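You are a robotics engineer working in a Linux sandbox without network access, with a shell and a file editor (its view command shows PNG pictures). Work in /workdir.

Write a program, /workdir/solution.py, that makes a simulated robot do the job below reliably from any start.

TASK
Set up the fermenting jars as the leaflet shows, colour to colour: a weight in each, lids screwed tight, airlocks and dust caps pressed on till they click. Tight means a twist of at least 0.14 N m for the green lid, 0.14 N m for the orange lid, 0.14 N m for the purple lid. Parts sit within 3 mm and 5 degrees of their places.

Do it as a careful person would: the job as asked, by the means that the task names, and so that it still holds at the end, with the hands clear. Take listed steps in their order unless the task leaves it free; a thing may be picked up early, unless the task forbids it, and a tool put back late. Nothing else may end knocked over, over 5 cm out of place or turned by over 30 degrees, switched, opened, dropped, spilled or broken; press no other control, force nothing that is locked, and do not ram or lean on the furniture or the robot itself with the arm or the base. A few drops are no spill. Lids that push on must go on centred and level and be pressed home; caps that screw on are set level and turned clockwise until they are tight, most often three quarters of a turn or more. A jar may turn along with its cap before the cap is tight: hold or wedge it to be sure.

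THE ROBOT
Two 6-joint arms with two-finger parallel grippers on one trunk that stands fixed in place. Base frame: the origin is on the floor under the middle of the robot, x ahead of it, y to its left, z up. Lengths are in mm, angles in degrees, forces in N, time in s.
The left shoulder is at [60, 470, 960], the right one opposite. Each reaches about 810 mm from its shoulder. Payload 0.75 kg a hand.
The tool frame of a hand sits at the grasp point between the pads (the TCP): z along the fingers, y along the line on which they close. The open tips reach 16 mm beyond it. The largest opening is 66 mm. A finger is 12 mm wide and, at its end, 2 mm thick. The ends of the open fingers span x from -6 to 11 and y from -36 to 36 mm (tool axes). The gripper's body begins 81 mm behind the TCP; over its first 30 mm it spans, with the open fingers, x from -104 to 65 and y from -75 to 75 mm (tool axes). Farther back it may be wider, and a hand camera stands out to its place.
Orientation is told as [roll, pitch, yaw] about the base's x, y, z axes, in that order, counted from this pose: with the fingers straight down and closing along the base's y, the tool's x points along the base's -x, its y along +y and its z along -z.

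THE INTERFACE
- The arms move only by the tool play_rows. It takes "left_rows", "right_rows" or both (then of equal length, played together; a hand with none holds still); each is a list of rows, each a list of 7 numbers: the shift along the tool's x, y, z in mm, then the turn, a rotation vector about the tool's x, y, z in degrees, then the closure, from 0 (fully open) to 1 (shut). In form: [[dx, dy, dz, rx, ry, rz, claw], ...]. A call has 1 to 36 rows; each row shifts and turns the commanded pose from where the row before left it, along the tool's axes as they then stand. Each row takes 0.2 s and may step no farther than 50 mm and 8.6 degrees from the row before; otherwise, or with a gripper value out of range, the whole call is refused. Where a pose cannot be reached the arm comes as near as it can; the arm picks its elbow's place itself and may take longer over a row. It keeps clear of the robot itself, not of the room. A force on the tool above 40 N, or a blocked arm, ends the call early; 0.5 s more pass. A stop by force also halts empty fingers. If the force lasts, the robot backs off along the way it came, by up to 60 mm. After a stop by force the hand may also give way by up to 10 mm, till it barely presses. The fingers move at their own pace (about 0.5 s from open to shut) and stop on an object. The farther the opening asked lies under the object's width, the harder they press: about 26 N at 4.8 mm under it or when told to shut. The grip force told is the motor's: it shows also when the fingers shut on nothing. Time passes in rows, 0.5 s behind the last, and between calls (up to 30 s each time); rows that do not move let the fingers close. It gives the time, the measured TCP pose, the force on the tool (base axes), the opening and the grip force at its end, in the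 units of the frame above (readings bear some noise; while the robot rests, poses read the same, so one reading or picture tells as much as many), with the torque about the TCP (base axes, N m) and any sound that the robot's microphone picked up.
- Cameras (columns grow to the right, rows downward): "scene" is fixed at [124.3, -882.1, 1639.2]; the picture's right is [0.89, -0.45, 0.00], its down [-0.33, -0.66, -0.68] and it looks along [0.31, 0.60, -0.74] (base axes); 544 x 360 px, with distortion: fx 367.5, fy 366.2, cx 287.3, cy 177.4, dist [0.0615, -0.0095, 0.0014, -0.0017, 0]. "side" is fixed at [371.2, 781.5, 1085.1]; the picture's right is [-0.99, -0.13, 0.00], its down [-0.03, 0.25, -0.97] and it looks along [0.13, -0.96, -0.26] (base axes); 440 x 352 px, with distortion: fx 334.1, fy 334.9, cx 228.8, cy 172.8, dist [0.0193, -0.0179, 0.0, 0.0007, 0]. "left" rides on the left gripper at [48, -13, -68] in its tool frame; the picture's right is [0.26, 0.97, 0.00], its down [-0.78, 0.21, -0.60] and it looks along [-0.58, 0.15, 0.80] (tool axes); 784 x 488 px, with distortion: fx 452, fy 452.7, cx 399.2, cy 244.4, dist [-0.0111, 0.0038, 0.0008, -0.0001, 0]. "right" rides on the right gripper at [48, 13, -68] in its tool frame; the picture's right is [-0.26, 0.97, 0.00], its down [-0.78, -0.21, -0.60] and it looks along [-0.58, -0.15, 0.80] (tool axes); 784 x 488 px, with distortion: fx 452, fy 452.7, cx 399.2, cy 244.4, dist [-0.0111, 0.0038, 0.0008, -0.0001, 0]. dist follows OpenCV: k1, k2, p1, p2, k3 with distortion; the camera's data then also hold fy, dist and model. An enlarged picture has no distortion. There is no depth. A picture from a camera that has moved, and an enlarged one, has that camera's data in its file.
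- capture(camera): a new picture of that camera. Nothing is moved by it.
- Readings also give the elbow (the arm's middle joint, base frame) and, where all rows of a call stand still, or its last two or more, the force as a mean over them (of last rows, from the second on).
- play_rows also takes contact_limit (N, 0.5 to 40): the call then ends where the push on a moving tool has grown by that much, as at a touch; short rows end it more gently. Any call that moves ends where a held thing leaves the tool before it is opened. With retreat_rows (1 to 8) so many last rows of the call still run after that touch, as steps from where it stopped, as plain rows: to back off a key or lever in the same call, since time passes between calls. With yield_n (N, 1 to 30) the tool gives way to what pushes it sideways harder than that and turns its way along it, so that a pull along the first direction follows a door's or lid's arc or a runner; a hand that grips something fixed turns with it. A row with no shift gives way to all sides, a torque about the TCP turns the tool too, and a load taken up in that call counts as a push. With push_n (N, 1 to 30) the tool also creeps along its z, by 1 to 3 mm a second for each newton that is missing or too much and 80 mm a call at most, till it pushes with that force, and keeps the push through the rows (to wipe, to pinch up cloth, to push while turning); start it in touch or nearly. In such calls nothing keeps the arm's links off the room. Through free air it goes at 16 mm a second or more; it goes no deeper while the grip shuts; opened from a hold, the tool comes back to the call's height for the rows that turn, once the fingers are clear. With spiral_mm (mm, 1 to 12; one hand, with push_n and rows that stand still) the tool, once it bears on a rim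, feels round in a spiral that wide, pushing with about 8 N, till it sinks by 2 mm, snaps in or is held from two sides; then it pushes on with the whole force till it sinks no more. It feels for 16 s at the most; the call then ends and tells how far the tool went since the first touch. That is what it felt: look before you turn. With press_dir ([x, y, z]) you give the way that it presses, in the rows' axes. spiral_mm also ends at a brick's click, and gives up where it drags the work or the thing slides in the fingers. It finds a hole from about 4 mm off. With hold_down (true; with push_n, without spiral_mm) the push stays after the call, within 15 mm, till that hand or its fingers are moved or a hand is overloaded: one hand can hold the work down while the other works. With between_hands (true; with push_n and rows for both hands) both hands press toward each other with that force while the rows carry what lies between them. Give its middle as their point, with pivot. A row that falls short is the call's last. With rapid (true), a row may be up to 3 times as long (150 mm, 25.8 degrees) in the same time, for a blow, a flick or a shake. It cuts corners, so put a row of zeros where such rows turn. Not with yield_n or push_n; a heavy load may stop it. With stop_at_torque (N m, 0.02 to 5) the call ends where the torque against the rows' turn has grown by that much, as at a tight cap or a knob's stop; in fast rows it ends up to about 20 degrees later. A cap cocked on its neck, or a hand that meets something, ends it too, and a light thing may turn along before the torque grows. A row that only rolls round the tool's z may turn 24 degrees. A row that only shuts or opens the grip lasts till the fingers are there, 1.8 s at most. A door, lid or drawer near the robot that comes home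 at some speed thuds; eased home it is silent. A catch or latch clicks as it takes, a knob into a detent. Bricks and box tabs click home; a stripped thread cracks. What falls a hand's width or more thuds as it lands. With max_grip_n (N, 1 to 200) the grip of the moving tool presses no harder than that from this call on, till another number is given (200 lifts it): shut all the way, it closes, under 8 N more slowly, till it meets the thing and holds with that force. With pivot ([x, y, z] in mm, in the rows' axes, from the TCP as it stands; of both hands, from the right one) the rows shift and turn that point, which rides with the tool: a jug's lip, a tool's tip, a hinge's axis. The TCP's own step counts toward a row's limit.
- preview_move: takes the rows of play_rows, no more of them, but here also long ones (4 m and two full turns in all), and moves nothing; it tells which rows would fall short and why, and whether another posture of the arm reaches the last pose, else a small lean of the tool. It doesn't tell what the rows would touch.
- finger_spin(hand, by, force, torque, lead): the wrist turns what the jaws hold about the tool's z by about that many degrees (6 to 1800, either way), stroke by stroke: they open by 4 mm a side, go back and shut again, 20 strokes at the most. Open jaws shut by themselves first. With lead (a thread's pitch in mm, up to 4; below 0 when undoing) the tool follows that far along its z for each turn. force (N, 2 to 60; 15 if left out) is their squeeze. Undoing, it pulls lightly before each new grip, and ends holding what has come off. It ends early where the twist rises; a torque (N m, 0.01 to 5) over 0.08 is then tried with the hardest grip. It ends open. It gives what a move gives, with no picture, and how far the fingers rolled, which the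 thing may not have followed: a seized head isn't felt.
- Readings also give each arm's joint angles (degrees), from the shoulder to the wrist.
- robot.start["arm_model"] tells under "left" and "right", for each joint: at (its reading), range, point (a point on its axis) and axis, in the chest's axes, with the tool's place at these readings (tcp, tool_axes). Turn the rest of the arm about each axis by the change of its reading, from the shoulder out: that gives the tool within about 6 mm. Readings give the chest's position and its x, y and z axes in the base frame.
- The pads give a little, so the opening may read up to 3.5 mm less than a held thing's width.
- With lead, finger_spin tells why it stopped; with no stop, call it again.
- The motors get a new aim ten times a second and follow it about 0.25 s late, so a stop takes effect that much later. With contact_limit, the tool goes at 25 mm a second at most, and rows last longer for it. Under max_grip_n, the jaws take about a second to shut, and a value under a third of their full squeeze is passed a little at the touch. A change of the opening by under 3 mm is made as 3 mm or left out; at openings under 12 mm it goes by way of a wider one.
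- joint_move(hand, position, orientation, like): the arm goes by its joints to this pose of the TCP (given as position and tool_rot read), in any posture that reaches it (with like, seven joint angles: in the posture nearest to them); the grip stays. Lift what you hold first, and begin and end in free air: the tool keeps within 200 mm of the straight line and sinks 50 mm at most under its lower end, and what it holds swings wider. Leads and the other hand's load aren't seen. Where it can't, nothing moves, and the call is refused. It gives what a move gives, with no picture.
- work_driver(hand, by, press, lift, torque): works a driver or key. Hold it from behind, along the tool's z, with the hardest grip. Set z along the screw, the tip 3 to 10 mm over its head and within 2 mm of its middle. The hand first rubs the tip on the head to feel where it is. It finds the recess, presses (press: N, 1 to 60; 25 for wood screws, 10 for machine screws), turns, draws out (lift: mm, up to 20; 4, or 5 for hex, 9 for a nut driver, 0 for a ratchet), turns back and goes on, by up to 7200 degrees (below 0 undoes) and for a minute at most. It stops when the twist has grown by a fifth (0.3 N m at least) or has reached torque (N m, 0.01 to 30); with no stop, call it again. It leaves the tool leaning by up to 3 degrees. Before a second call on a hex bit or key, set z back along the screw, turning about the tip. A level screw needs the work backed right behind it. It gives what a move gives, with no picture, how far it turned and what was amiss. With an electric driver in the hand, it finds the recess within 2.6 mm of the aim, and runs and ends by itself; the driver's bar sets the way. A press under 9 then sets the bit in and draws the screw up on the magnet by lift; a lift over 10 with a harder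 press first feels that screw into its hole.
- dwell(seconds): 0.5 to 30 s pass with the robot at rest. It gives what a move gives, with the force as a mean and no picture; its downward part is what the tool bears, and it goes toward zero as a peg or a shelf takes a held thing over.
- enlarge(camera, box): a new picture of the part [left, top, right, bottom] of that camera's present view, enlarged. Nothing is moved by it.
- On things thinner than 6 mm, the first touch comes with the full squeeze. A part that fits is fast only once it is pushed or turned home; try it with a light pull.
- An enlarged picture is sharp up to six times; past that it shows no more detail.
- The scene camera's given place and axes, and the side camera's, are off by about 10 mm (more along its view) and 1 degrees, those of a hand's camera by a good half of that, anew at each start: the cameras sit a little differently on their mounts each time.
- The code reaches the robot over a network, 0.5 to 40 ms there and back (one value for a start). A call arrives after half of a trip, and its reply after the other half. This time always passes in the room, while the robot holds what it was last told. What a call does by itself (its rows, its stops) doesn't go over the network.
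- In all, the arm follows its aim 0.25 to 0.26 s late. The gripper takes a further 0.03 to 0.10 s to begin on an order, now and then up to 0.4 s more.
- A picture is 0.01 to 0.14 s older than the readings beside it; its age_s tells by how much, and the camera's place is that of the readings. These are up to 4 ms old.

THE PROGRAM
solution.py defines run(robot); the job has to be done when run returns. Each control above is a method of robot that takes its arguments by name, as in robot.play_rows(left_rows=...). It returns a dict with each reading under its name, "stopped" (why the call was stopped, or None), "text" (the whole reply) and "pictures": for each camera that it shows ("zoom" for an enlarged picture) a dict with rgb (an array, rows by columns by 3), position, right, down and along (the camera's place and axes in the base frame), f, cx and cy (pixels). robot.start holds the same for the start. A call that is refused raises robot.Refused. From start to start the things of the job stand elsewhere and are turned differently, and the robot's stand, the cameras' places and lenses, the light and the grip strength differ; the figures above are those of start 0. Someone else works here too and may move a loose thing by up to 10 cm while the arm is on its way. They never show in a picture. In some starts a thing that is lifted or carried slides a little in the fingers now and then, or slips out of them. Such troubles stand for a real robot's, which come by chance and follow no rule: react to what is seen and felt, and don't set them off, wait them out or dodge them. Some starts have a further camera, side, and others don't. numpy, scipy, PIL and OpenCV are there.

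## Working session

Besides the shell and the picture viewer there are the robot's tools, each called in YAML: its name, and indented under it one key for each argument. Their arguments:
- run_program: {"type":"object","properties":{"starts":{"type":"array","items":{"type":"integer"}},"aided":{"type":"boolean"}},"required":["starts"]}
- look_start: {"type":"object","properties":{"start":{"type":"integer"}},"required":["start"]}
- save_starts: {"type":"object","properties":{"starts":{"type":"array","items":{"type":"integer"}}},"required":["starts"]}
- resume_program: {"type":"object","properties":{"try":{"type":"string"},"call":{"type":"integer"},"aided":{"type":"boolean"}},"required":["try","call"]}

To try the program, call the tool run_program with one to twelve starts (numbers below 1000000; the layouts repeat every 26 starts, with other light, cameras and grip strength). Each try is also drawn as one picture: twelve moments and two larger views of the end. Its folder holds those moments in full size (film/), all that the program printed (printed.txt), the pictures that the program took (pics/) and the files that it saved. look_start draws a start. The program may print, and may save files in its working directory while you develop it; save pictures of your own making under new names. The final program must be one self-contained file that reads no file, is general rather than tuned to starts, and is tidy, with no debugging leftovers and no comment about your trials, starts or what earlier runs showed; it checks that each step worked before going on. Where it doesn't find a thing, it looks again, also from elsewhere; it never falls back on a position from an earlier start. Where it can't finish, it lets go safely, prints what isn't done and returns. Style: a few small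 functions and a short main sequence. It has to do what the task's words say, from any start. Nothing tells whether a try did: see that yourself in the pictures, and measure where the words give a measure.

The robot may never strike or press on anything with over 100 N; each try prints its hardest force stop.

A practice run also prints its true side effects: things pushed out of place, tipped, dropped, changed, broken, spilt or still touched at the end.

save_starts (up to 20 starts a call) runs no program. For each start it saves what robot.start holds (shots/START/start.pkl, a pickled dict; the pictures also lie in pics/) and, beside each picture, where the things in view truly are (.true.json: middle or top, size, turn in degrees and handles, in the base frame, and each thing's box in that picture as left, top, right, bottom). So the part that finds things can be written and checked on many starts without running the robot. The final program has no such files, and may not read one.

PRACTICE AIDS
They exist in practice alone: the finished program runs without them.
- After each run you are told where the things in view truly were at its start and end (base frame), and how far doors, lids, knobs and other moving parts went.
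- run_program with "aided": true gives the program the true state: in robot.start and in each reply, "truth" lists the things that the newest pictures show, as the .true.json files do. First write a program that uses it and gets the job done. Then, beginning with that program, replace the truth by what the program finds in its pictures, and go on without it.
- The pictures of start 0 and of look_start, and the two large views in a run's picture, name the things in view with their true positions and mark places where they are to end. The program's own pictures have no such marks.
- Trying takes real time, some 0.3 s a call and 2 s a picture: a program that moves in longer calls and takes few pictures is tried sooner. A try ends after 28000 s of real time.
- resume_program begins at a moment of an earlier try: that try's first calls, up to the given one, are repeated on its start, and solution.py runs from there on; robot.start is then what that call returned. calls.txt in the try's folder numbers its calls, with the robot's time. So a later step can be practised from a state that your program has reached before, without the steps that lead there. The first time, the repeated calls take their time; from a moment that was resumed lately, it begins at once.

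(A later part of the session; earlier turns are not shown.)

```bash
cd /workdir && cat src/a_geometry.py src/b_arm.py
```

```text
"""Sets up three fermenting jars as their leaflet shows.

The hand cameras find the parts and, in the same pictures, the errors of the arms. The lids have
to be turned by a hand that points straight down, which the arms can't do where the holder
stands; so the empty holder is brought near, filled step by step and slid back to its place.
Lengths are in mm, angles in degrees, forces in N.
"""
from contextlib import suppress
from dataclasses import dataclass, field, replace
from itertools import islice, product, takewhile

import cv2
import numpy as np
from scipy.spatial.transform import Rotation

TABLE = 740.0
UP = np.array([0.0, 0.0, 1.0])
FINGERS_DOWN = np.diag([-1.0, 1.0, -1.0])


class Trouble(Exception):
    """A step did not go as it should."""


# ---------------------------------------------------------------- geometry

def rot(vector):
    return cv2.Rodrigues(np.radians(np.array(vector, float)))[0]


def frame(point=(0, 0, 0), turn=np.eye(3)):
    pose = np.eye(4)
    pose[:3, :3], pose[:3, 3] = turn, point
    return pose


def upright(point, yaw=0.0):
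    return frame(point, rot(UP * yaw))


def yaw_of(pose):
    return np.degrees(np.arctan2(pose[1, 0], pose[0, 0]))


def inv(pose):
    return frame(-pose[:3, :3].T @ pose[:3, 3], pose[:3, :3].T)


def apply(pose, points):
    return points @ pose[:3, :3].T + pose[:3, 3]


def shifted(pose, shift):
    return frame(pose[:3, 3] + shift, pose[:3, :3])


def raised(pose, by):
    return shifted(pose, UP * by)


def backed(pose, by):
    """A tool pose drawn back along its fingers."""
    return shifted(pose, -by * pose[:3, 2])


def nudged(pose, step):
    """The pose shifted by step[:3] and turned about its own origin by step[3:]."""
    return frame(pose[:3, 3] + step[:3], rot(step[3:]) @ pose[:3, :3])


def difference(a, b):
    """The step that nudges pose b onto pose a."""
    return np.r_[a[:3, 3] - b[:3, 3], np.degrees(cv2.Rodrigues(a[:3, :3] @ b[:3, :3].T)[0].ravel())]


def attitude(azimuth, tilt):
    """Axes of a hand whose fingers are tilted from the vertical to point toward the azimuth."""
    return rot(UP * azimuth) @ rot([0, -tilt, 0]) @ FINGERS_DOWN


def norm(vector):
    return np.linalg.norm(vector, axis=-1)


def solve(misfit, weights, x, sigma, scale):
    """One robust Gauss-Newton step on misfit(x); sigma holds x near zero, misfits far over scale count little."""
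    prior, start, step = np.array(sigma, float) ** -2, misfit(x), np.zeros(len(x))
    slopes = np.array([misfit(x + 1e-3 * axis) - start for axis in np.eye(len(x))]) / 1e-3
    for _ in range(4):
        weighted = slopes * weights / (1 + ((start + step @ slopes) / scale) ** 2) / max(scale / 2, 0.5) ** 2
        step = -np.linalg.solve(weighted @ slopes.T + np.diag(prior), weighted @ start + prior * x)
    return x + step


# ---------------------------------------------------------------- arms

LINKS = [(0, 0, 0), (0, 0, 0), (59.55, 0, 300), (0, 0, 200), (0, 0, 100), (0, 0, 104.7)]
JOINT_RANGE = np.array([(-170, -100, 12, -145, 9, -170), (170, 70, 172, 145, 121, 170)])   # as far as it is used
STIFFNESS = np.radians([43, 238, 227, 78, 80, 10.4])     # N m per degree
FRICTION = np.array([28, 20, 19, 8, 5, 33]) / 100        # degrees by which a moving joint trails
GEAR_LOSS = 0.45                                         # and what it trails more for each degree that it is bent
JOINT_STEP = np.array([3.5, 4, 5, 7, 6, 8])              # degrees per row
WRIST = 199.7                                            # from the wrist's middle to the TCP
WIDEST = 66.0
FINGER = np.array([[(x, y, z) for x in xs for y in ys] for z, xs, ys in   # cross-sections, y from the pad outward
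                   [(16, (-2.4, 7.4), (0, 2.1)), (-14, (-13, 13.6), (3, 15)), (-28, (-18, 19), (4, 19)), (-42, (-24, 29), (5, 27)),
                    (-55, (-27, 29), (5, 28))]])


class Arm:
    """One arm, commanded in joint angles so that sag, friction and pushes can be allowed for."""

    def __init__(self, robot, side):
        self.robot, self.side = robot, side
        self.sign = sign = -1 if side == "left" else 1
        self.shoulder = frame([60, -470 * sign, 960])
        self.axes = np.array([(0, 0, sign), (0, 1, 0), (0, 1, 0)] + [(0, 0, sign), (0, 1, 0), (0, 0, sign)], float)
        camera_axes = [[-0.256 * sign, 0.9667, 0], [-0.7757, -0.2055 * sign, -0.5967], [-0.5768, -0.1527 * sign, 0.8024]]
        self.mount = frame([47.55, 12.46 * sign, -68.07], Rotation.from_matrix(camera_axes).as_matrix().T)
        self.optics = robot.start["pictures"][side]
        self.errors = np.zeros(18)   # of the joints' zeros, the shoulder's pose and the camera's mount
        self.opening, self.load, self.heard = WIDEST, 0.0, ""
        self.held = None             # the thing in the fingers
        self.took = None             # the tool pose at which that was taken
        self.read(robot.start)
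        self.command = self.q

    def chain(self, q):
        poses = [np.eye(4)]
        for link, axis, angle in zip(LINKS, self.axes, q):
            poses.append(poses[-1] @ frame(link, rot(axis * angle)))
        return poses[1:] + [poses[-1] @ frame([0, 0, 95])]

    def jacobian(self, q):
        chain = self.chain(q)
        axes = np.array([pose[:3, :3] @ axis for pose, axis in zip(chain, self.axes)])
        levers = np.array([chain[-1][:3, 3] - pose[:3, 3] for pose in chain[:-1]]) / 1000
        return np.hstack([np.cross(axes, levers), axes]).T

    def tool(self, q, errors=None):
        """Where the tool truly is at these joint readings."""
        errors = self.errors if errors is None else errors
        return nudged(self.shoulder, errors[6:12]) @ self.chain(q + errors[:6])[-1]

    def lens(self, errors=None):
        """The hand camera's pose in the tool frame."""
        return nudged(np.eye(4), (self.errors if errors is None else errors)[12:]) @ self.mount

    @property
    def pose(self):
        return self.tool(self.q)

    def bearing(self, point):
        return np.degrees(np.arctan2(point[1] - self.shoulder[1, 3], point[0] - self.shoulder[0, 3]))

    def joints(self, pose, near=None, reach=603):
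        """The joint readings at this tool pose, or None where the arm can't take it."""
        pose = inv(nudged(self.shoulder, self.errors[6:12])) @ pose
        wrist = pose[:3, 3] - WRIST * pose[:3, 2]
        upper, fore, crank = 305.85, 300.0, 11.227
        if not 170 < norm(wrist) < reach:
            return None
        bend = np.arccos((wrist @ wrist - upper ** 2 - fore ** 2) / (2 * upper * fore))
        swing = np.degrees(np.arctan2(wrist[1], wrist[0]))
        pitch = np.degrees(np.arctan2(norm(wrist[:2]), wrist[2])
                           - np.arctan2(fore * np.sin(bend), upper + fore * np.cos(bend)))
        hand = (rot(UP * swing) @ rot([0, pitch + np.degrees(bend), 0])).T @ pose[:3, :3]
        wrist_angles = np.degrees([self.sign * np.arctan2(hand[1, 2], hand[0, 2]), np.arccos(np.clip(hand[2, 2], -1, 1)),
                                   self.sign * np.arctan2(hand[2, 1], -hand[2, 0])])
        q = np.r_[self.sign * swing, pitch - crank, np.degrees(bend) + crank, wrist_angles] - self.errors[:6]
        if near is not None:
            q[5] = near[5] + (q[5] - near[5] + 180) % 360 - 180
        return q if (q > JOINT_RANGE[0]).all() and (q < JOINT_RANGE[1]).all() else None

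    def read(self, reply):
        """Takes the readings over; the tool's pose refines the more coarsely told joint angles."""
        side = self.side
        q = np.delete(reply[side + "_joint angles"], 2)
        axes = Rotation.from_euler("xyz", reply[side + "_tool_rot"], degrees=True).as_matrix() @ FINGERS_DOWN
        rest = difference(frame(reply[side + "_position"], axes), self.shoulder @ self.chain(q)[-1])
        slopes = self.jacobian(q) * np.repeat([np.radians(1000), 1], 3)[:, None]
        self.q = q + np.linalg.solve(slopes.T @ slopes + np.eye(6), slopes.T @ rest)
        self.gap, self.twist = reply[side + "_finger_gap"], reply[side + "_moment"][2]
        self.heard += str(reply.get("heard") or "")

    def sag(self, q):
        """Degrees by which the arm's own weight bends each joint."""
        chain = self.chain(q)
        at = [pose[:3, 3] for pose in chain]
        weights = [(2, 0.2 * at[1] + 0.8 * at[2], 6.4), (3, (at[2] + at[3]) / 2, 1.5), (4, (at[3] + at[4]) / 2, 1.9),
                   (6, apply(chain[-1], np.array([-10, 0, -105])), 5.3)]
        levers = [sum((centre - at[joint]) * weight for link, centre, weight in weights if link > joint) for joint in range(6)]
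        axes = [pose[:3, :3] @ axis for pose, axis in zip(chain, self.axes)]
        return (np.cross(levers, UP) * axes).sum(1) / 1000 / STIFFNESS

    def aim(self, q, heading, force):
        """The command that brings the joints to q, moving the way of heading's signs, with the tool exerting force."""
        bend = self.sag(q) + self.jacobian(q)[:3].T @ (np.array(force, float) + UP * self.load) / STIFFNESS
        return q + bend + np.sign(heading) * (FRICTION + GEAR_LOSS * np.abs(bend))

    def call(self, control, **arguments):
        """Runs one of the robot's controls; raises Trouble where that is refused or ends early."""
        try:
            reply = control(**arguments)
        except self.robot.Refused as refusal:
            raise Trouble(f"a move of the {self.side} arm was refused: {refusal}") from None
        self.read(reply)
        if reply["stopped"] or "approached as far" in reply["text"]:
            self.command = self.q + self.sag(self.q)
            raise Trouble(f"the {self.side} arm was stopped: {reply['stopped'] or 'out of reach'}")

    def jump(self, q):
        """A move by the joints through free air, after which the command is known exactly."""
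        command = self.aim(q, np.round(q - self.q), (0, 0, 0))
        pose = self.shoulder @ self.chain(command)[-1]
        angles = Rotation.from_matrix(pose[:3, :3] @ FINGERS_DOWN).as_euler("xyz", degrees=True)
        self.call(self.robot.joint_move, hand=self.side, position=pose[:3, 3].tolist(), orientation=angles.tolist(),
                  like=np.insert(command, 2, 0).tolist())
        self.command = command

    def play(self, commands):
        """Plays the joint commands as rows."""
        poses = [self.chain(q)[-1] for q in [self.command, *commands]]
        rows = [[*difference(inv(a) @ b, np.eye(4)).tolist(), 1 - self.opening / WIDEST] for a, b in zip(poses, poses[1:])]
        for first in range(0, len(rows), 36):
            self.call(self.robot.play_rows, **{self.side + "_rows": rows[first:first + 36]})
            self.command = commands[:first + 36][-1]

    def follow(self, path, force=(0, 0, 0), rest=2):
        """Moves through the joint angles of the path, about one a row."""
        commands, reached, heading = [self.command], self.q, np.zeros(6)
        for q in path:
            moves = np.abs(q - reached) > 0.08
            heading, reached = np.where(moves, q - reached, heading), np.where(moves, q, reached)
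            last, command = commands[-1], self.aim(q, heading, force)
            step = difference(self.chain(command)[-1], self.chain(last)[-1])
            parts = int(max(norm(step[:3]) / 45, norm(step[3:]) / 8.2, np.abs(command - last).max() / 8)) + 1
            commands += list(np.linspace(last, command, parts + 1)[1:])
        self.play(commands[1:] + [commands[-1]] * rest)

    def line(self, start, goal, step=25):
        """The eased straight path from the joint angles start to the pose goal, or None."""
        begin = self.tool(start)
        way = difference(goal, begin)
        count = int(max(norm(way[:3]) / step, norm(way[3:]) / min(6, step / 3))) + 1
        path = [start]
        for part in eased(count):
            path.append(self.joints(nudged(begin, way * part), path[-1], reach=605.5))
            if path[-1] is None or np.abs(path[-1] - path[-2]).max() > 25:
                return None
        return path[1:]

    def ascent(self, start, height):
        """The path from the joint angles start up to a height, drawn in where the reach ends; or None."""
        begin, path = self.tool(start), [start]
        rise = max(0, height - begin[2, 3])
        for part in eased(int(np.ceil(rise / 25))):
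            pose = shifted(begin, UP * rise * part)
            wrist = (backed(pose, WRIST) - nudged(self.shoulder, self.errors[6:12]))[:3, 3]
            inward = min(0, np.sqrt(599 ** 2 - wrist[2] ** 2) / norm(wrist[:2]) - 1) * wrist * (1, 1, 0)
            path.append(self.joints(shifted(pose, inward), path[-1]))
            if path[-1] is None:
                return None
        return path

    def move(self, goal, step=25, force=(0, 0, 0)):
        path = self.line(self.q, goal, step)
        if path is None:
            raise Trouble(f"the {self.side} arm can't take a straight way")
        self.follow(path, force)

    def rise(self, by):
        self.follow(self.ascent(self.q, self.pose[2, 3] + by) or [self.q])

    def settle(self, goal, axes=np.eye(3)[:2], within=1.2):
        """Corrects a miss of the goal along these axes."""
        for _ in range(3):
            if norm(axes @ (self.pose - goal)[:3, 3]) > within:
                self.move(goal)

    def grip(self, opening):
        self.opening = opening
        self.play([self.command] * 3)


def eased(count):
    """Fractions of a way that start and end gently."""
    if count < 3:
        return np.arange(1, count + 1) / count
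    return (1 - np.cos(np.linspace(0, np.pi, int(count * 1.4) + 1)[1:])) / 2


def swing(start, goal):
    """The eased path that is straight in the joints."""
    return [start + (goal - start) * part for part in eased(int(np.max(np.abs(goal - start) / JOINT_STEP)) + 1)]
```

```bash
cd /workdir && cat src/c_things.py src/e_bench.py
```

```text
# ---------------------------------------------------------------- the things and their outlines
#
# An outline is an array with a row for each point on a visible edge: the point, the edge's
# tangent, the direction out of the surface, the mix of red, green and blue that drops in that
# direction, and the edge's role.

COLOURS = ("green", "orange", "purple")   # in the order of the holder's wells
HUES = {"green": (62, 160), "orange": (4, 44), "purple": (245, 345)}
TINT = {"green": (-0.5, 1, -0.5), "orange": (0.6, 0, -0.6), "purple": (0.5, -1, 0.5), "white": (0.6, 0.2, -0.1)}
RINGS = {**TINT, "orange": (1.5, -1.95, 0.45)}   # against the holder's wood
LIGHT, BLUE, WOOD = np.full(3, 1 / 3), np.array([0, 0, 1]), (1, 0, -1)
FAINT, PLAIN, PAINTED = 0, 1, 2   # may not show; must show; must show, with the thing's colour inside
WELL_PITCH, HOLDER_HALF = 95.0, np.array([150, 47.5])


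def edges(points, *columns):
    vectors = [np.broadcast_to(column, points.shape) for column in columns[:3]]
    return np.column_stack([points, *vectors, np.full(len(points), columns[3])])


def arc(eye, radius, z, part, signal, role=PLAIN, count=20, centre=(0, 0)):
    """The near or far part of a level circle as seen from the eye, or all of it."""
    toward = eye[:2] - centre
    half = np.arccos(min(radius / norm(toward), 1))
    low, high = {"near": (0.12 - half, half - 0.12), "far": (half + 0.12, 2 * np.pi - half - 0.12), "all": (0, 2 * np.pi)}[part]
    count = max(0, int(count * (high - low) / np.pi))
    angles = np.arctan2(toward[1], toward[0]) + low + (high - low) * (np.arange(count) + 0.5) / max(count, 1)
    out = np.column_stack([np.cos(angles), np.sin(angles), 0 * angles])
    return edges(out * radius + [*centre, z], out[:, [1, 0, 2]] * [-1, 1, 0], out, signal, role)


def straight(a, b, out, signal, role=PLAIN, count=12):
    return edges(np.linspace(a, b, 2 * count + 1)[1::2], np.subtract(b, a), out, signal, role)


def flanks(eye, radius, low, high, signal, role=PLAIN, count=3):
    """The two side lines of an upright cylinder."""
    count *= bool(norm(eye[:2]) > 1.3 * radius)
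    angles = np.arctan2(eye[1], eye[0]) + np.arccos(min(radius / norm(eye[:2]), 1)) * np.array([-1, 1])
    outs = np.column_stack([np.cos(angles), np.sin(angles), 0 * angles])
    return np.vstack([straight(out * radius + UP * low, out * radius + UP * high, out, signal, role, count) for out in outs])


def drum(eye, thing, radius, low, high, signal, role, count=20, chamfer=0.0):
    """A solid cylinder. Off the table it is seen at flat angles, at which its top may glare."""
    steep = eye[2] - high > norm(eye[:2])
    top = (radius, high - chamfer) if steep else (radius - chamfer, high)
    return np.vstack([arc(eye, *top, "far", signal, FAINT if thing.on and not steep else role, count),
                      arc(eye, radius, low, "near", signal, role, count),
                      flanks(eye, radius, low, high - chamfer, signal, role, count // 7)])


def hidden(points, eye, centre, radius, low, high):
    """Which points an upright cylinder hides from the eye."""
    ray = eye - points
    rise = np.where(np.abs(ray[:, 2]) < 1e-6, 1e-6, ray[:, 2])
    enter, leave = np.sort([(low - points[:, 2]) / rise, (high - points[:, 2]) / rise], axis=0).clip(0, 1)
    nearest = np.clip(((centre - points[:, :2]) * ray[:, :2]).sum(1) / norm(ray[:, :2]) ** 2, enter, leave)
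    return (leave > enter) & (norm(points[:, :2] + nearest[:, None] * ray[:, :2] - centre) < radius)


def holder_outline(eye, thing):
    parts = [arc(eye, 37.3, 30, "all", RINGS[colour], FAINT if colour == "orange" else PLAIN, 14, (WELL_PITCH * (n - 1), 0))
             for n, colour in enumerate(COLOURS)]
    for axis, side in product((0, 1), (-1, 1)):
        out, along = np.eye(3)[axis] * side, np.eye(3)[1 - axis] * (HOLDER_HALF[1 - axis] - 3)
        middle = out * HOLDER_HALF[axis] + UP * (30 if eye @ out < HOLDER_HALF[axis] else 0)
        parts.append(straight(middle - along, middle + along, out, WOOD, PLAIN if middle[2] else FAINT, 8 + 12 * axis))
    outline = np.vstack(parts)
    for jar in thing.bears:
        outline = outline[~hidden(outline[:, :3], eye, jar.local[:2, 3], 32, 6, 120)]
    return outline


def jar_outline(eye, thing):
    colour = thing.colour
    if thing.seated and eye[2] - 110 > 0.7 * norm(eye[:2]):   # from above, go by the glass rim
        return np.vstack([arc(eye, 26, 110, "all", BLUE, PLAIN), arc(eye, 23, 110, "near", (1, 0, -1), PLAIN)])
    food = {"green": (0.3, 0.7, -1), "orange": TINT["orange"], "purple": (1, -1, 0)}[colour]
    band = np.array({"green": (-1, 0.8, 0), "orange": TINT["orange"], "purple": (-0.3, -0.5, 1)}[colour])
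    ends = [arc(eye, 26.6, 4.6, "near" if eye[2] > 4.6 else "far", food, PLAIN, 14),
            arc(eye, 26.6, 82, "far" if eye[2] > 82 else "near", food, PLAIN if norm(eye) < 300 or thing.fallen else FAINT, 14)]
    parts = [flanks(eye, 26.6, 5, 42, food, PLAIN, 5), *ends, flanks(eye, 30.2, 55.8, 70, band, PAINTED, 4)]
    if thing.fallen:
        parts.append(flanks(eye, 26, 97, 108, BLUE, FAINT))
    else:
        parts.append(arc(eye, 26.6, 82, "near", (0, 0.3, 0.5), FAINT, 14))
    if colour != "orange":
        parts += [arc(eye, 30.2, 55.8, "near", band * np.sign(eye[2] - 55.8), PLAIN if thing.fallen else PAINTED),
                  arc(eye, 30.2, 70, "near", -band * np.sign(eye[2] - 70))]
    return np.vstack([part[part[:, 2] > 30 * thing.seated] for part in parts])


def weight_outline(eye, thing):
    signal = BLUE if thing.on else TINT["white"]
    disc = arc(eye, 21.2, 6, "far", signal, PLAIN if thing.on else PAINTED)
    if not thing.seated:
        disc = np.vstack([disc, arc(eye, 21.2, 0.5, "near", signal, PLAIN if thing.on else FAINT),
                          arc(eye, 21.2, 6, "near", BLUE, FAINT)])
    knob = arc(eye, 5.5, 26, "near", LIGHT, PLAIN if isinstance(thing.on, Arm) else FAINT, 12)
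    return np.vstack([disc[~hidden(disc[:, :3], eye, 0, 9, 7, 28)], knob])


def lid_outline(eye, thing):
    tint = np.array(TINT[thing.colour])
    rim = np.vstack([drum(eye, thing, 30, 0, 16.2, tint, PAINTED), arc(eye, 30, 16.2, "near", 0.7 * LIGHT, FAINT)])
    return np.vstack([rim[~hidden(rim[:, :3], eye, 0, 13, 16, 29.5)], drum(eye, thing, 11.3, 16.2, 28, -tint, PLAIN, 14)])


def airlock_outline(eye, thing):
    tint = np.array((1, -1, 0) if thing.colour == "orange" else TINT[thing.colour])
    parts = [arc(eye, 15.7, 25.3, "near", -tint, PLAIN, 16), arc(eye, 15.7, 25.3, "far", tint, FAINT, 10),
             arc(eye, 15.5, 72, "all", LIGHT, FAINT, 10), arc(eye, 13, 72, "all", -LIGHT, FAINT, 10)]
    if not thing.seated:
        return np.vstack([*parts, arc(eye, 15.7, 15.6, "near", tint, PAINTED, 16), flanks(eye, 15.7, 15.6, 25.3, tint)])
    lid = lid_outline(eye + UP * AIRLOCK.seat_z, thing)   # against which the collar doesn't show
    lid[:, 2] -= AIRLOCK.seat_z
    return np.vstack([*parts, lid[~hidden(lid[:, :3], eye, 0, 17, 15, 72)]])


def cap_outline(eye, thing):
    return np.vstack([drum(eye, thing, 19.5, 0, 18, TINT[thing.colour], PAINTED, chamfer=1.5),
                      arc(eye, 18, 18, "near", LIGHT, FAINT)])


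def fingers_outline(gap):
    lines = [((7.7, 2.7, 14.4), (12.3, 12.4, -8), (1, 0, 0)), ((5.6, 0, 15.92), (-0.6, 0, 15.92), (0, -1, 0)),
             ((-3.1, 0.2, 13.9), (-15.9, 3.76, -22), (-1, -1, 0))]
    return np.vstack([straight(*(np.array(line) + [(0, gap / 2, 0), (0, gap / 2, 0), (0, 0, 0)]) * (1, side, 1), -LIGHT)
                      for line in lines for side in (-1, 1)])


@dataclass(eq=False)
class Kind:
    name: str
    outline: callable
    radius: float
    height: float
    paint_z: float            # height of the middle of its coloured surface
    grip_z: float             # height of the pads above its foot
    width: float = 0.0        # the opening that reads when it is held
    opening: float = WIDEST   # the opening to take it with
    weight: float = 0.0
    rest_z: float = TABLE     # where its foot is before it is taken
    side: str = "right"       # the arm that usually fits it
    tilts: tuple = (0,)       # tilts of the hand that suit it, the best first
    base: "Kind" = None       # what it goes on
    seat_z: float = 0.0       # height of its foot above the foot of that, when home
    travel: float = 0.0       # how far it goes down from the first touch till it is home

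    @property
    def home_z(self):
        return self.base.home_z + self.seat_z if self.base else TABLE


HOLDER = Kind("holder", holder_outline, 47.5, 30, 30, grip_z=23, weight=6.5, tilts=(35, 40, 45, 30, 50, 20, 60))
JAR = Kind("jar", jar_outline, 30, 110, 63, grip_z=78, width=59, weight=3.3, side="left",
           tilts=(35, 40, 30, 45, 50), base=HOLDER, seat_z=6, travel=24)
WEIGHT = Kind("weight", weight_outline, 21, 26, 7, grip_z=19, width=13, opening=23, weight=0.4,
              tilts=(0, 10), base=JAR, seat_z=82, travel=28)
LID = Kind("lid", lid_outline, 30, 28, 14, grip_z=10, width=57.5, tilts=(0, 10, 20, 30), base=JAR, seat_z=97, travel=13)
AIRLOCK = Kind("airlock", airlock_outline, 16, 72, 21, grip_z=42, width=29, opening=48, rest_z=TABLE + 6,
               tilts=(20, 25, 30, 35, 40, 45, 50, 54, 57, 60, 63, 65, 67, 70), base=LID, seat_z=14, travel=14)
CAP = Kind("dust cap", cap_outline, 19.5, 18, 15, grip_z=12, width=37, opening=58, side="left",
           tilts=(20, 25, 30, 35, 40, 45, 50), base=AIRLOCK, seat_z=59, travel=13)


@dataclass(eq=False)
class Thing:
    kind: Kind
    colour: str
    on: object = None         # the thing or the arm that bears it, if not the table
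    local: np.ndarray = None  # the pose of its foot on that, or in the base frame
    target: "Thing" = None    # what it belongs on
    origin: "Thing" = None    # itself as it stood when it was last taken
    bears: list = field(default_factory=list)
    done: bool = False

    def __str__(self):
        if self.kind is WEIGHT:
            return f"weight for the {self.target}"
        return self.kind.name if self.kind is HOLDER else f"{self.colour} {self.kind.name}"

    @property
    def pose(self):
        return self.local if self.on is None else self.on.pose @ self.local

    @property
    def at(self):
        return self.pose[:3, 3]

    @property
    def seated(self):
        return isinstance(self.on, Thing)

    @property
    def fallen(self):
        return self.local is not None and self.pose[2, 2] < 0.5

    @property
    def perched(self):
        """Whether it is the holder, lying on something that it has dropped onto."""
        return self.kind is HOLDER and self.local is not None and self.at[2] > TABLE + 3.5

    @property
    def seat(self):
        """Where its foot belongs."""
        return self.seat_at(self.target.pose) if self.kind is JAR else self.target.at + UP * self.kind.seat_z

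    def seat_at(self, place):
        """Where its foot would belong with the holder at this place."""
        if self.kind is JAR:
            return apply(place, np.array([WELL_PITCH * (COLOURS.index(self.colour) - 1), 0, JAR.seat_z]))
        return self.target.seat_at(place) + UP * self.kind.seat_z

    def put(self, pose, on):
        if self.seated:
            self.on.bears.remove(self)
        self.on, self.local = on, pose if on is None else inv(on.pose) @ pose
        if self.seated:
            on.bears.append(self)


@dataclass
class Block:
    """An obstacle: a rectangle with rounded sides that reaches from the table up to top."""
    pose: np.ndarray
    half: tuple
    radius: float
    top: float

    def distance(self, points):
        flat = np.abs((points[..., :2] - self.pose[:2, 3]) @ self.pose[:2, :2]) - self.half
        side, above = norm(flat.clip(0)) + flat.max(-1).clip(max=0) - self.radius, points[..., 2] - self.top
        return np.where((side > 0) & (above > 0), np.hypot(side, above), np.maximum(side, above))


ON_ITS_SIDE = frame([-JAR.height / 2, 0, 0], rot([0, 90, 0]))


def lying(middle, heading):
    """The pose of a jar that lies on the table with its mouth toward the heading."""
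    return upright([*middle[:2], TABLE + JAR.radius], heading) @ ON_ITS_SIDE


def perches(holder):
    """The poses, about its place, in which the holder may lie on small things."""
    leans = [(0, 0, 26), (0, 0, 18), (0, 4, 11), (0, -4, 11)] + [(roll, 0, 0.8 * abs(roll)) for roll in (-27, -19, -11, 11, 19, 27)]
    return [upright([holder.at[0] + ahead, holder.at[1], TABLE + z], yaw_of(holder.pose) + turn) @ frame(turn=rot([roll, pitch, 0]))
            for (roll, pitch, z), ahead, turn in product(leans, (-30, 30), range(-15, 16, 3))]


def footprint(thing):
    top = thing.at[2] + thing.kind.height
    if thing.fallen:
        return Block(thing.pose @ inv(ON_ITS_SIDE), (JAR.height / 2, JAR.radius), 0, TABLE + 2 * JAR.radius)
    if thing.kind is HOLDER:
        return Block(thing.pose, HOLDER_HALF, 0, top)
    return Block(frame(thing.at), (0, 0), thing.kind.radius, top)



# ---------------------------------------------------------------- getting about and looking

def box(*ranges):
    """Points on the faces of a box."""
    points = np.array(list(product(*(np.linspace(low, high, int((high - low) / 15) + 2) for low, high in ranges))))
    return points[((points == points.min(0)) | (points == points.max(0))).any(1)]


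HAND = np.vstack([box((-27, 29), (-62, 62), (-80, -55)), box((-20, 20), (-75, 75), (-110, -80)),
                  box((-106, -50), (-30, 30), (-150, -102)), box((25, 68), (-30, 30), (-92, -60)),
                  box((-35, 35), (-35, 35), (-170, -110))])
TABLE_TOP = Block(frame(), (2000, 2000), 0, TABLE)
SURROUNDINGS = [Block(frame(), (182, 700), 0, 834),   # the robot's trunk, and the cluttered parts of the table
                Block(frame([950, 350, 0]), (200, 500), 0, 950), Block(frame([550, 620, 0]), (300, 200), 0, 900)]
HOMES = {"left": frame([300, 330, 1020], attitude(-30, 0)), "right": frame([330, -450, 1000], attitude(5, 0))}
SURVEY = {"right": [(523, -376, 1000, -49, -20), (574, -416, 1000, 68, 0), (315, -447, 920, 66, -10),
                    (547, -325, 960, 12, -10), (513, -353, 1000, 68, -20), (355, -291, 960, 55, -20),
                    (417, -93, 960, 41, 10), (375, -62, 960, 16, 0)],
          "left": [(338, 124, 1000, -46, -20), (397, 89, 960, -101, -20), (488, 103, 960, -112, 20),
                   (473, 116, 960, -74, 20), (490, 210, 960, -57, -10), (431, 187, 960, -3, -10),
                   (445, 155, 1000, 20, -20), (424, 183, 960, 30, 0)]}   # TCP, azimuth and tilt
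IN_VIEW = np.array([(0, 0, 80), (-25, 0, 130), (-55, 0, 190), (-90, 0, 260)])   # in the tool frame, near to far
FROM_AFAR = IN_VIEW[:1:-1]


def clearance(poses, opening, blocks, held=None):
    """How near a hand at these poses comes to the blocks, and its body to the table."""
    finger = np.linspace(FINGER[:-1], FINGER[1:], 3).reshape(-1, 3) + (0, opening / 2, 0)
    parts = [HAND, finger, finger * (1, -1, 1)]
    if held:
        half = HOLDER_HALF if held.kind is HOLDER else [0.9 * held.kind.radius] * 2
        parts.append(apply(held.local, box((-half[0], half[0]), (-half[1], half[1]), (0, held.kind.height))))
    points = np.array([apply(pose, np.vstack(parts)) for pose in poses])
    lowest_body, points = points[:, :len(HAND), 2].min(), points.reshape(-1, 3)
    gaps = [block.distance(points[points[:, 2] < block.top + 25]).min(initial=25) for block in blocks]
    return min([lowest_body - TABLE, *gaps])


class Bench:
    """The two arms, and what is known of the things on the table."""

    def __init__(self, robot):
        self.arms = [Arm(robot, side) for side in ("left", "right")]
        self.busy, self.fixtures = None, list(SURROUNDINGS)
        self.holder, self.holder_place, self.parts = Thing(HOLDER, "orange"), None, []
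        made = {(HOLDER, colour): self.holder for colour in COLOURS}
        for kind in (JAR, WEIGHT, LID, AIRLOCK, CAP):
            for colour in COLOURS[::-1] if kind.side == "left" else COLOURS:   # the arm's farthest well first
                made[kind, colour] = Thing(kind, "white" if kind is WEIGHT else colour, target=made[kind.base, colour])
                self.parts.append(made[kind, colour])

    @property
    def known(self):
        return [thing for thing in [self.holder, *self.parts] if thing.local is not None]

    def arms_for(self, kind):
        return sorted(self.arms, key=lambda arm: arm.side != kind.side)

    def blocks(self, *but):
        return self.fixtures + [footprint(thing) for thing in self.known if thing not in but]

    def go(self, arm, goal):
        """Moves to the joint angles goal, rising as far as it takes to pass over everything."""
        if goal is None:
            raise Trouble(f"the {arm.side} arm doesn't reach")
        if self.busy is not arm:
            self.withdraw()
        self.busy, blocks = arm, self.blocks(arm.held) + [TABLE_TOP]
        room = lambda path: clearance(map(arm.tool, path), max(arm.gap, arm.opening), blocks, arm.held)
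        for height in np.arange(min(arm.pose[2, 3], arm.tool(goal)[2, 3]), 1120, 25):
            up, down = arm.ascent(arm.q, height), arm.ascent(goal, height)
            if up and down:
                across = swing(up[-1], down[-1])
                if room(across) > 20 and room(up + down) > min(2, room([arm.q, goal]) - 1):
                    arm.follow(up[1:] + across + down[-2::-1])
                    return arm.jump(arm.q)
        raise Trouble(f"the {arm.side} arm finds no free way")

    def withdraw(self):
        if self.busy:
            self.go(self.busy, self.busy.joints(HOMES[self.busy.side]))
        self.busy = None

    def look(self, arm, q):
        if np.abs(q - arm.q).max() > 1.5 or abs(arm.gap - arm.opening) > 3:
            self.go(arm, q)
        return View(arm)

    def survey(self):
        for arm in self.arms:
            arm.jump(arm.joints(HOMES[arm.side]))
        views = [self.look(arm, arm.joints(frame(row[:3], attitude(*row[3:]))))
                 for arm in self.arms[::-1] for row in SURVEY[arm.side]]
        things = sorted([self.holder, *self.parts], key=lambda thing: thing.kind is WEIGHT)
        calibrate(self.arms, things, views)
        for thing in things:
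            if thing.local is None:
                self.search(thing, np.mean([other.at for other in self.known if other.kind is thing.kind] or [(550, -100, 0)], 0))
        rack = [thing.at for thing in things if thing.kind is AIRLOCK]
        along = rack[2] - rack[1]
        self.fixtures.append(Block(upright(np.mean(rack, 0), np.degrees(np.arctan2(along[1], along[0]))), (98, 22), 0, TABLE + 21))

    def vantages(self, arm, point, hand=None, spots=IN_VIEW):
        """Rows of free joint angles, near to far, from which to look at the point; first from this pose of the hand."""
        facing = lambda axes: [frame(point - axes @ spot, axes) for spot in spots]
        rows = [] if hand is None else [[backed(hand, by) for by in (0, 15, 30, 50)] + facing(hand[:3, :3])]
        rows += [facing(attitude(arm.bearing(point) + turn, tilt)) for turn in (0, -40, 40, -80, 80) for tilt in (15, 0, 30)]
        for row in rows:
            places = (arm.joints(pose, reach=600) for pose in row)
            yield (q for q in places if q is not None and clearance([arm.tool(q)], arm.opening, self.blocks()) > 8)

    def measure(self, view, thing, sigma=STANDING):
        """Corrects the thing's place from a picture; tells whether it is there."""
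        match = view.best_fit(thing, AROUND, sigma, self.known)
        if match.quality > GOOD:
            thing.put(match.pose if thing.fallen or thing.perched else upright(match.pose[:3, 3], yaw_of(match.pose)), thing.on)
        return match.quality > GOOD

    def in_view(self, camera, thing):
        return camera.visible(thing, thing.pose, self.known)[1] > enough(thing) + 0.1

    def locate(self, arm, thing, hand=None, sigma=STANDING, spots=IN_VIEW):
        """Measures the thing's place, if it can be from this pose of the hand, and gives the picture.

        A loose thing is searched for. For a seated one that isn't made out, the holder is measured instead.
        """
        rows = self.vantages(arm, apply(thing.pose, UP * thing.kind.paint_z), hand, spots)
        places = (next((q for q in row if self.in_view(Camera(arm, q, arm.opening), thing)), None) for row in rows)
        for q in islice((q for q in places if q is not None), 3):
            view = self.look(arm, q)
            if self.measure(view, thing, sigma) or (thing.on is None and find(thing, [view], self.known)):
                return view
        return self.locate(arm, self.holder) if thing.seated else self.search(thing, thing.at)

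    def review(self, point):
        """Makes sure of the loose parts around a point, as someone may have moved them."""
        left = [part for part in self.parts if part in self.known and part.on is None and norm((part.at - point)[:2]) < 300]
        while left:
            part, *left = sorted(left, key=lambda part: part.at[1])
            arm = self.arms[int(part.at[1] < 0)]
            arm.opening = WIDEST
            with suppress(Trouble):   # it is looked for again in its turn
                view = self.locate(arm, part, spots=FROM_AFAR)
                left = [other for other in left if not (self.in_view(view, other) and self.measure(view, other))]

    def search(self, thing, start):
        """Looks over the table for a thing, from the point start outward."""
        grid = [np.array([x, y, TABLE]) for x, y in product((380, 540, 700), range(-500, 341, 140))]
        for point in [np.r_[start[:2], TABLE], *sorted(grid, key=lambda point: norm((point - start)[:2]))]:
            arm = self.arms[int(point[1] < 0)]
            arm.opening = WIDEST
            for q in islice((q for row in self.vantages(arm, point, spots=FROM_AFAR) for q in row), 1):
                view = self.look(arm, q)
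                if find(thing, [view], self.known):
                    return view
        raise Trouble(f"the {thing} is nowhere to be seen")
```

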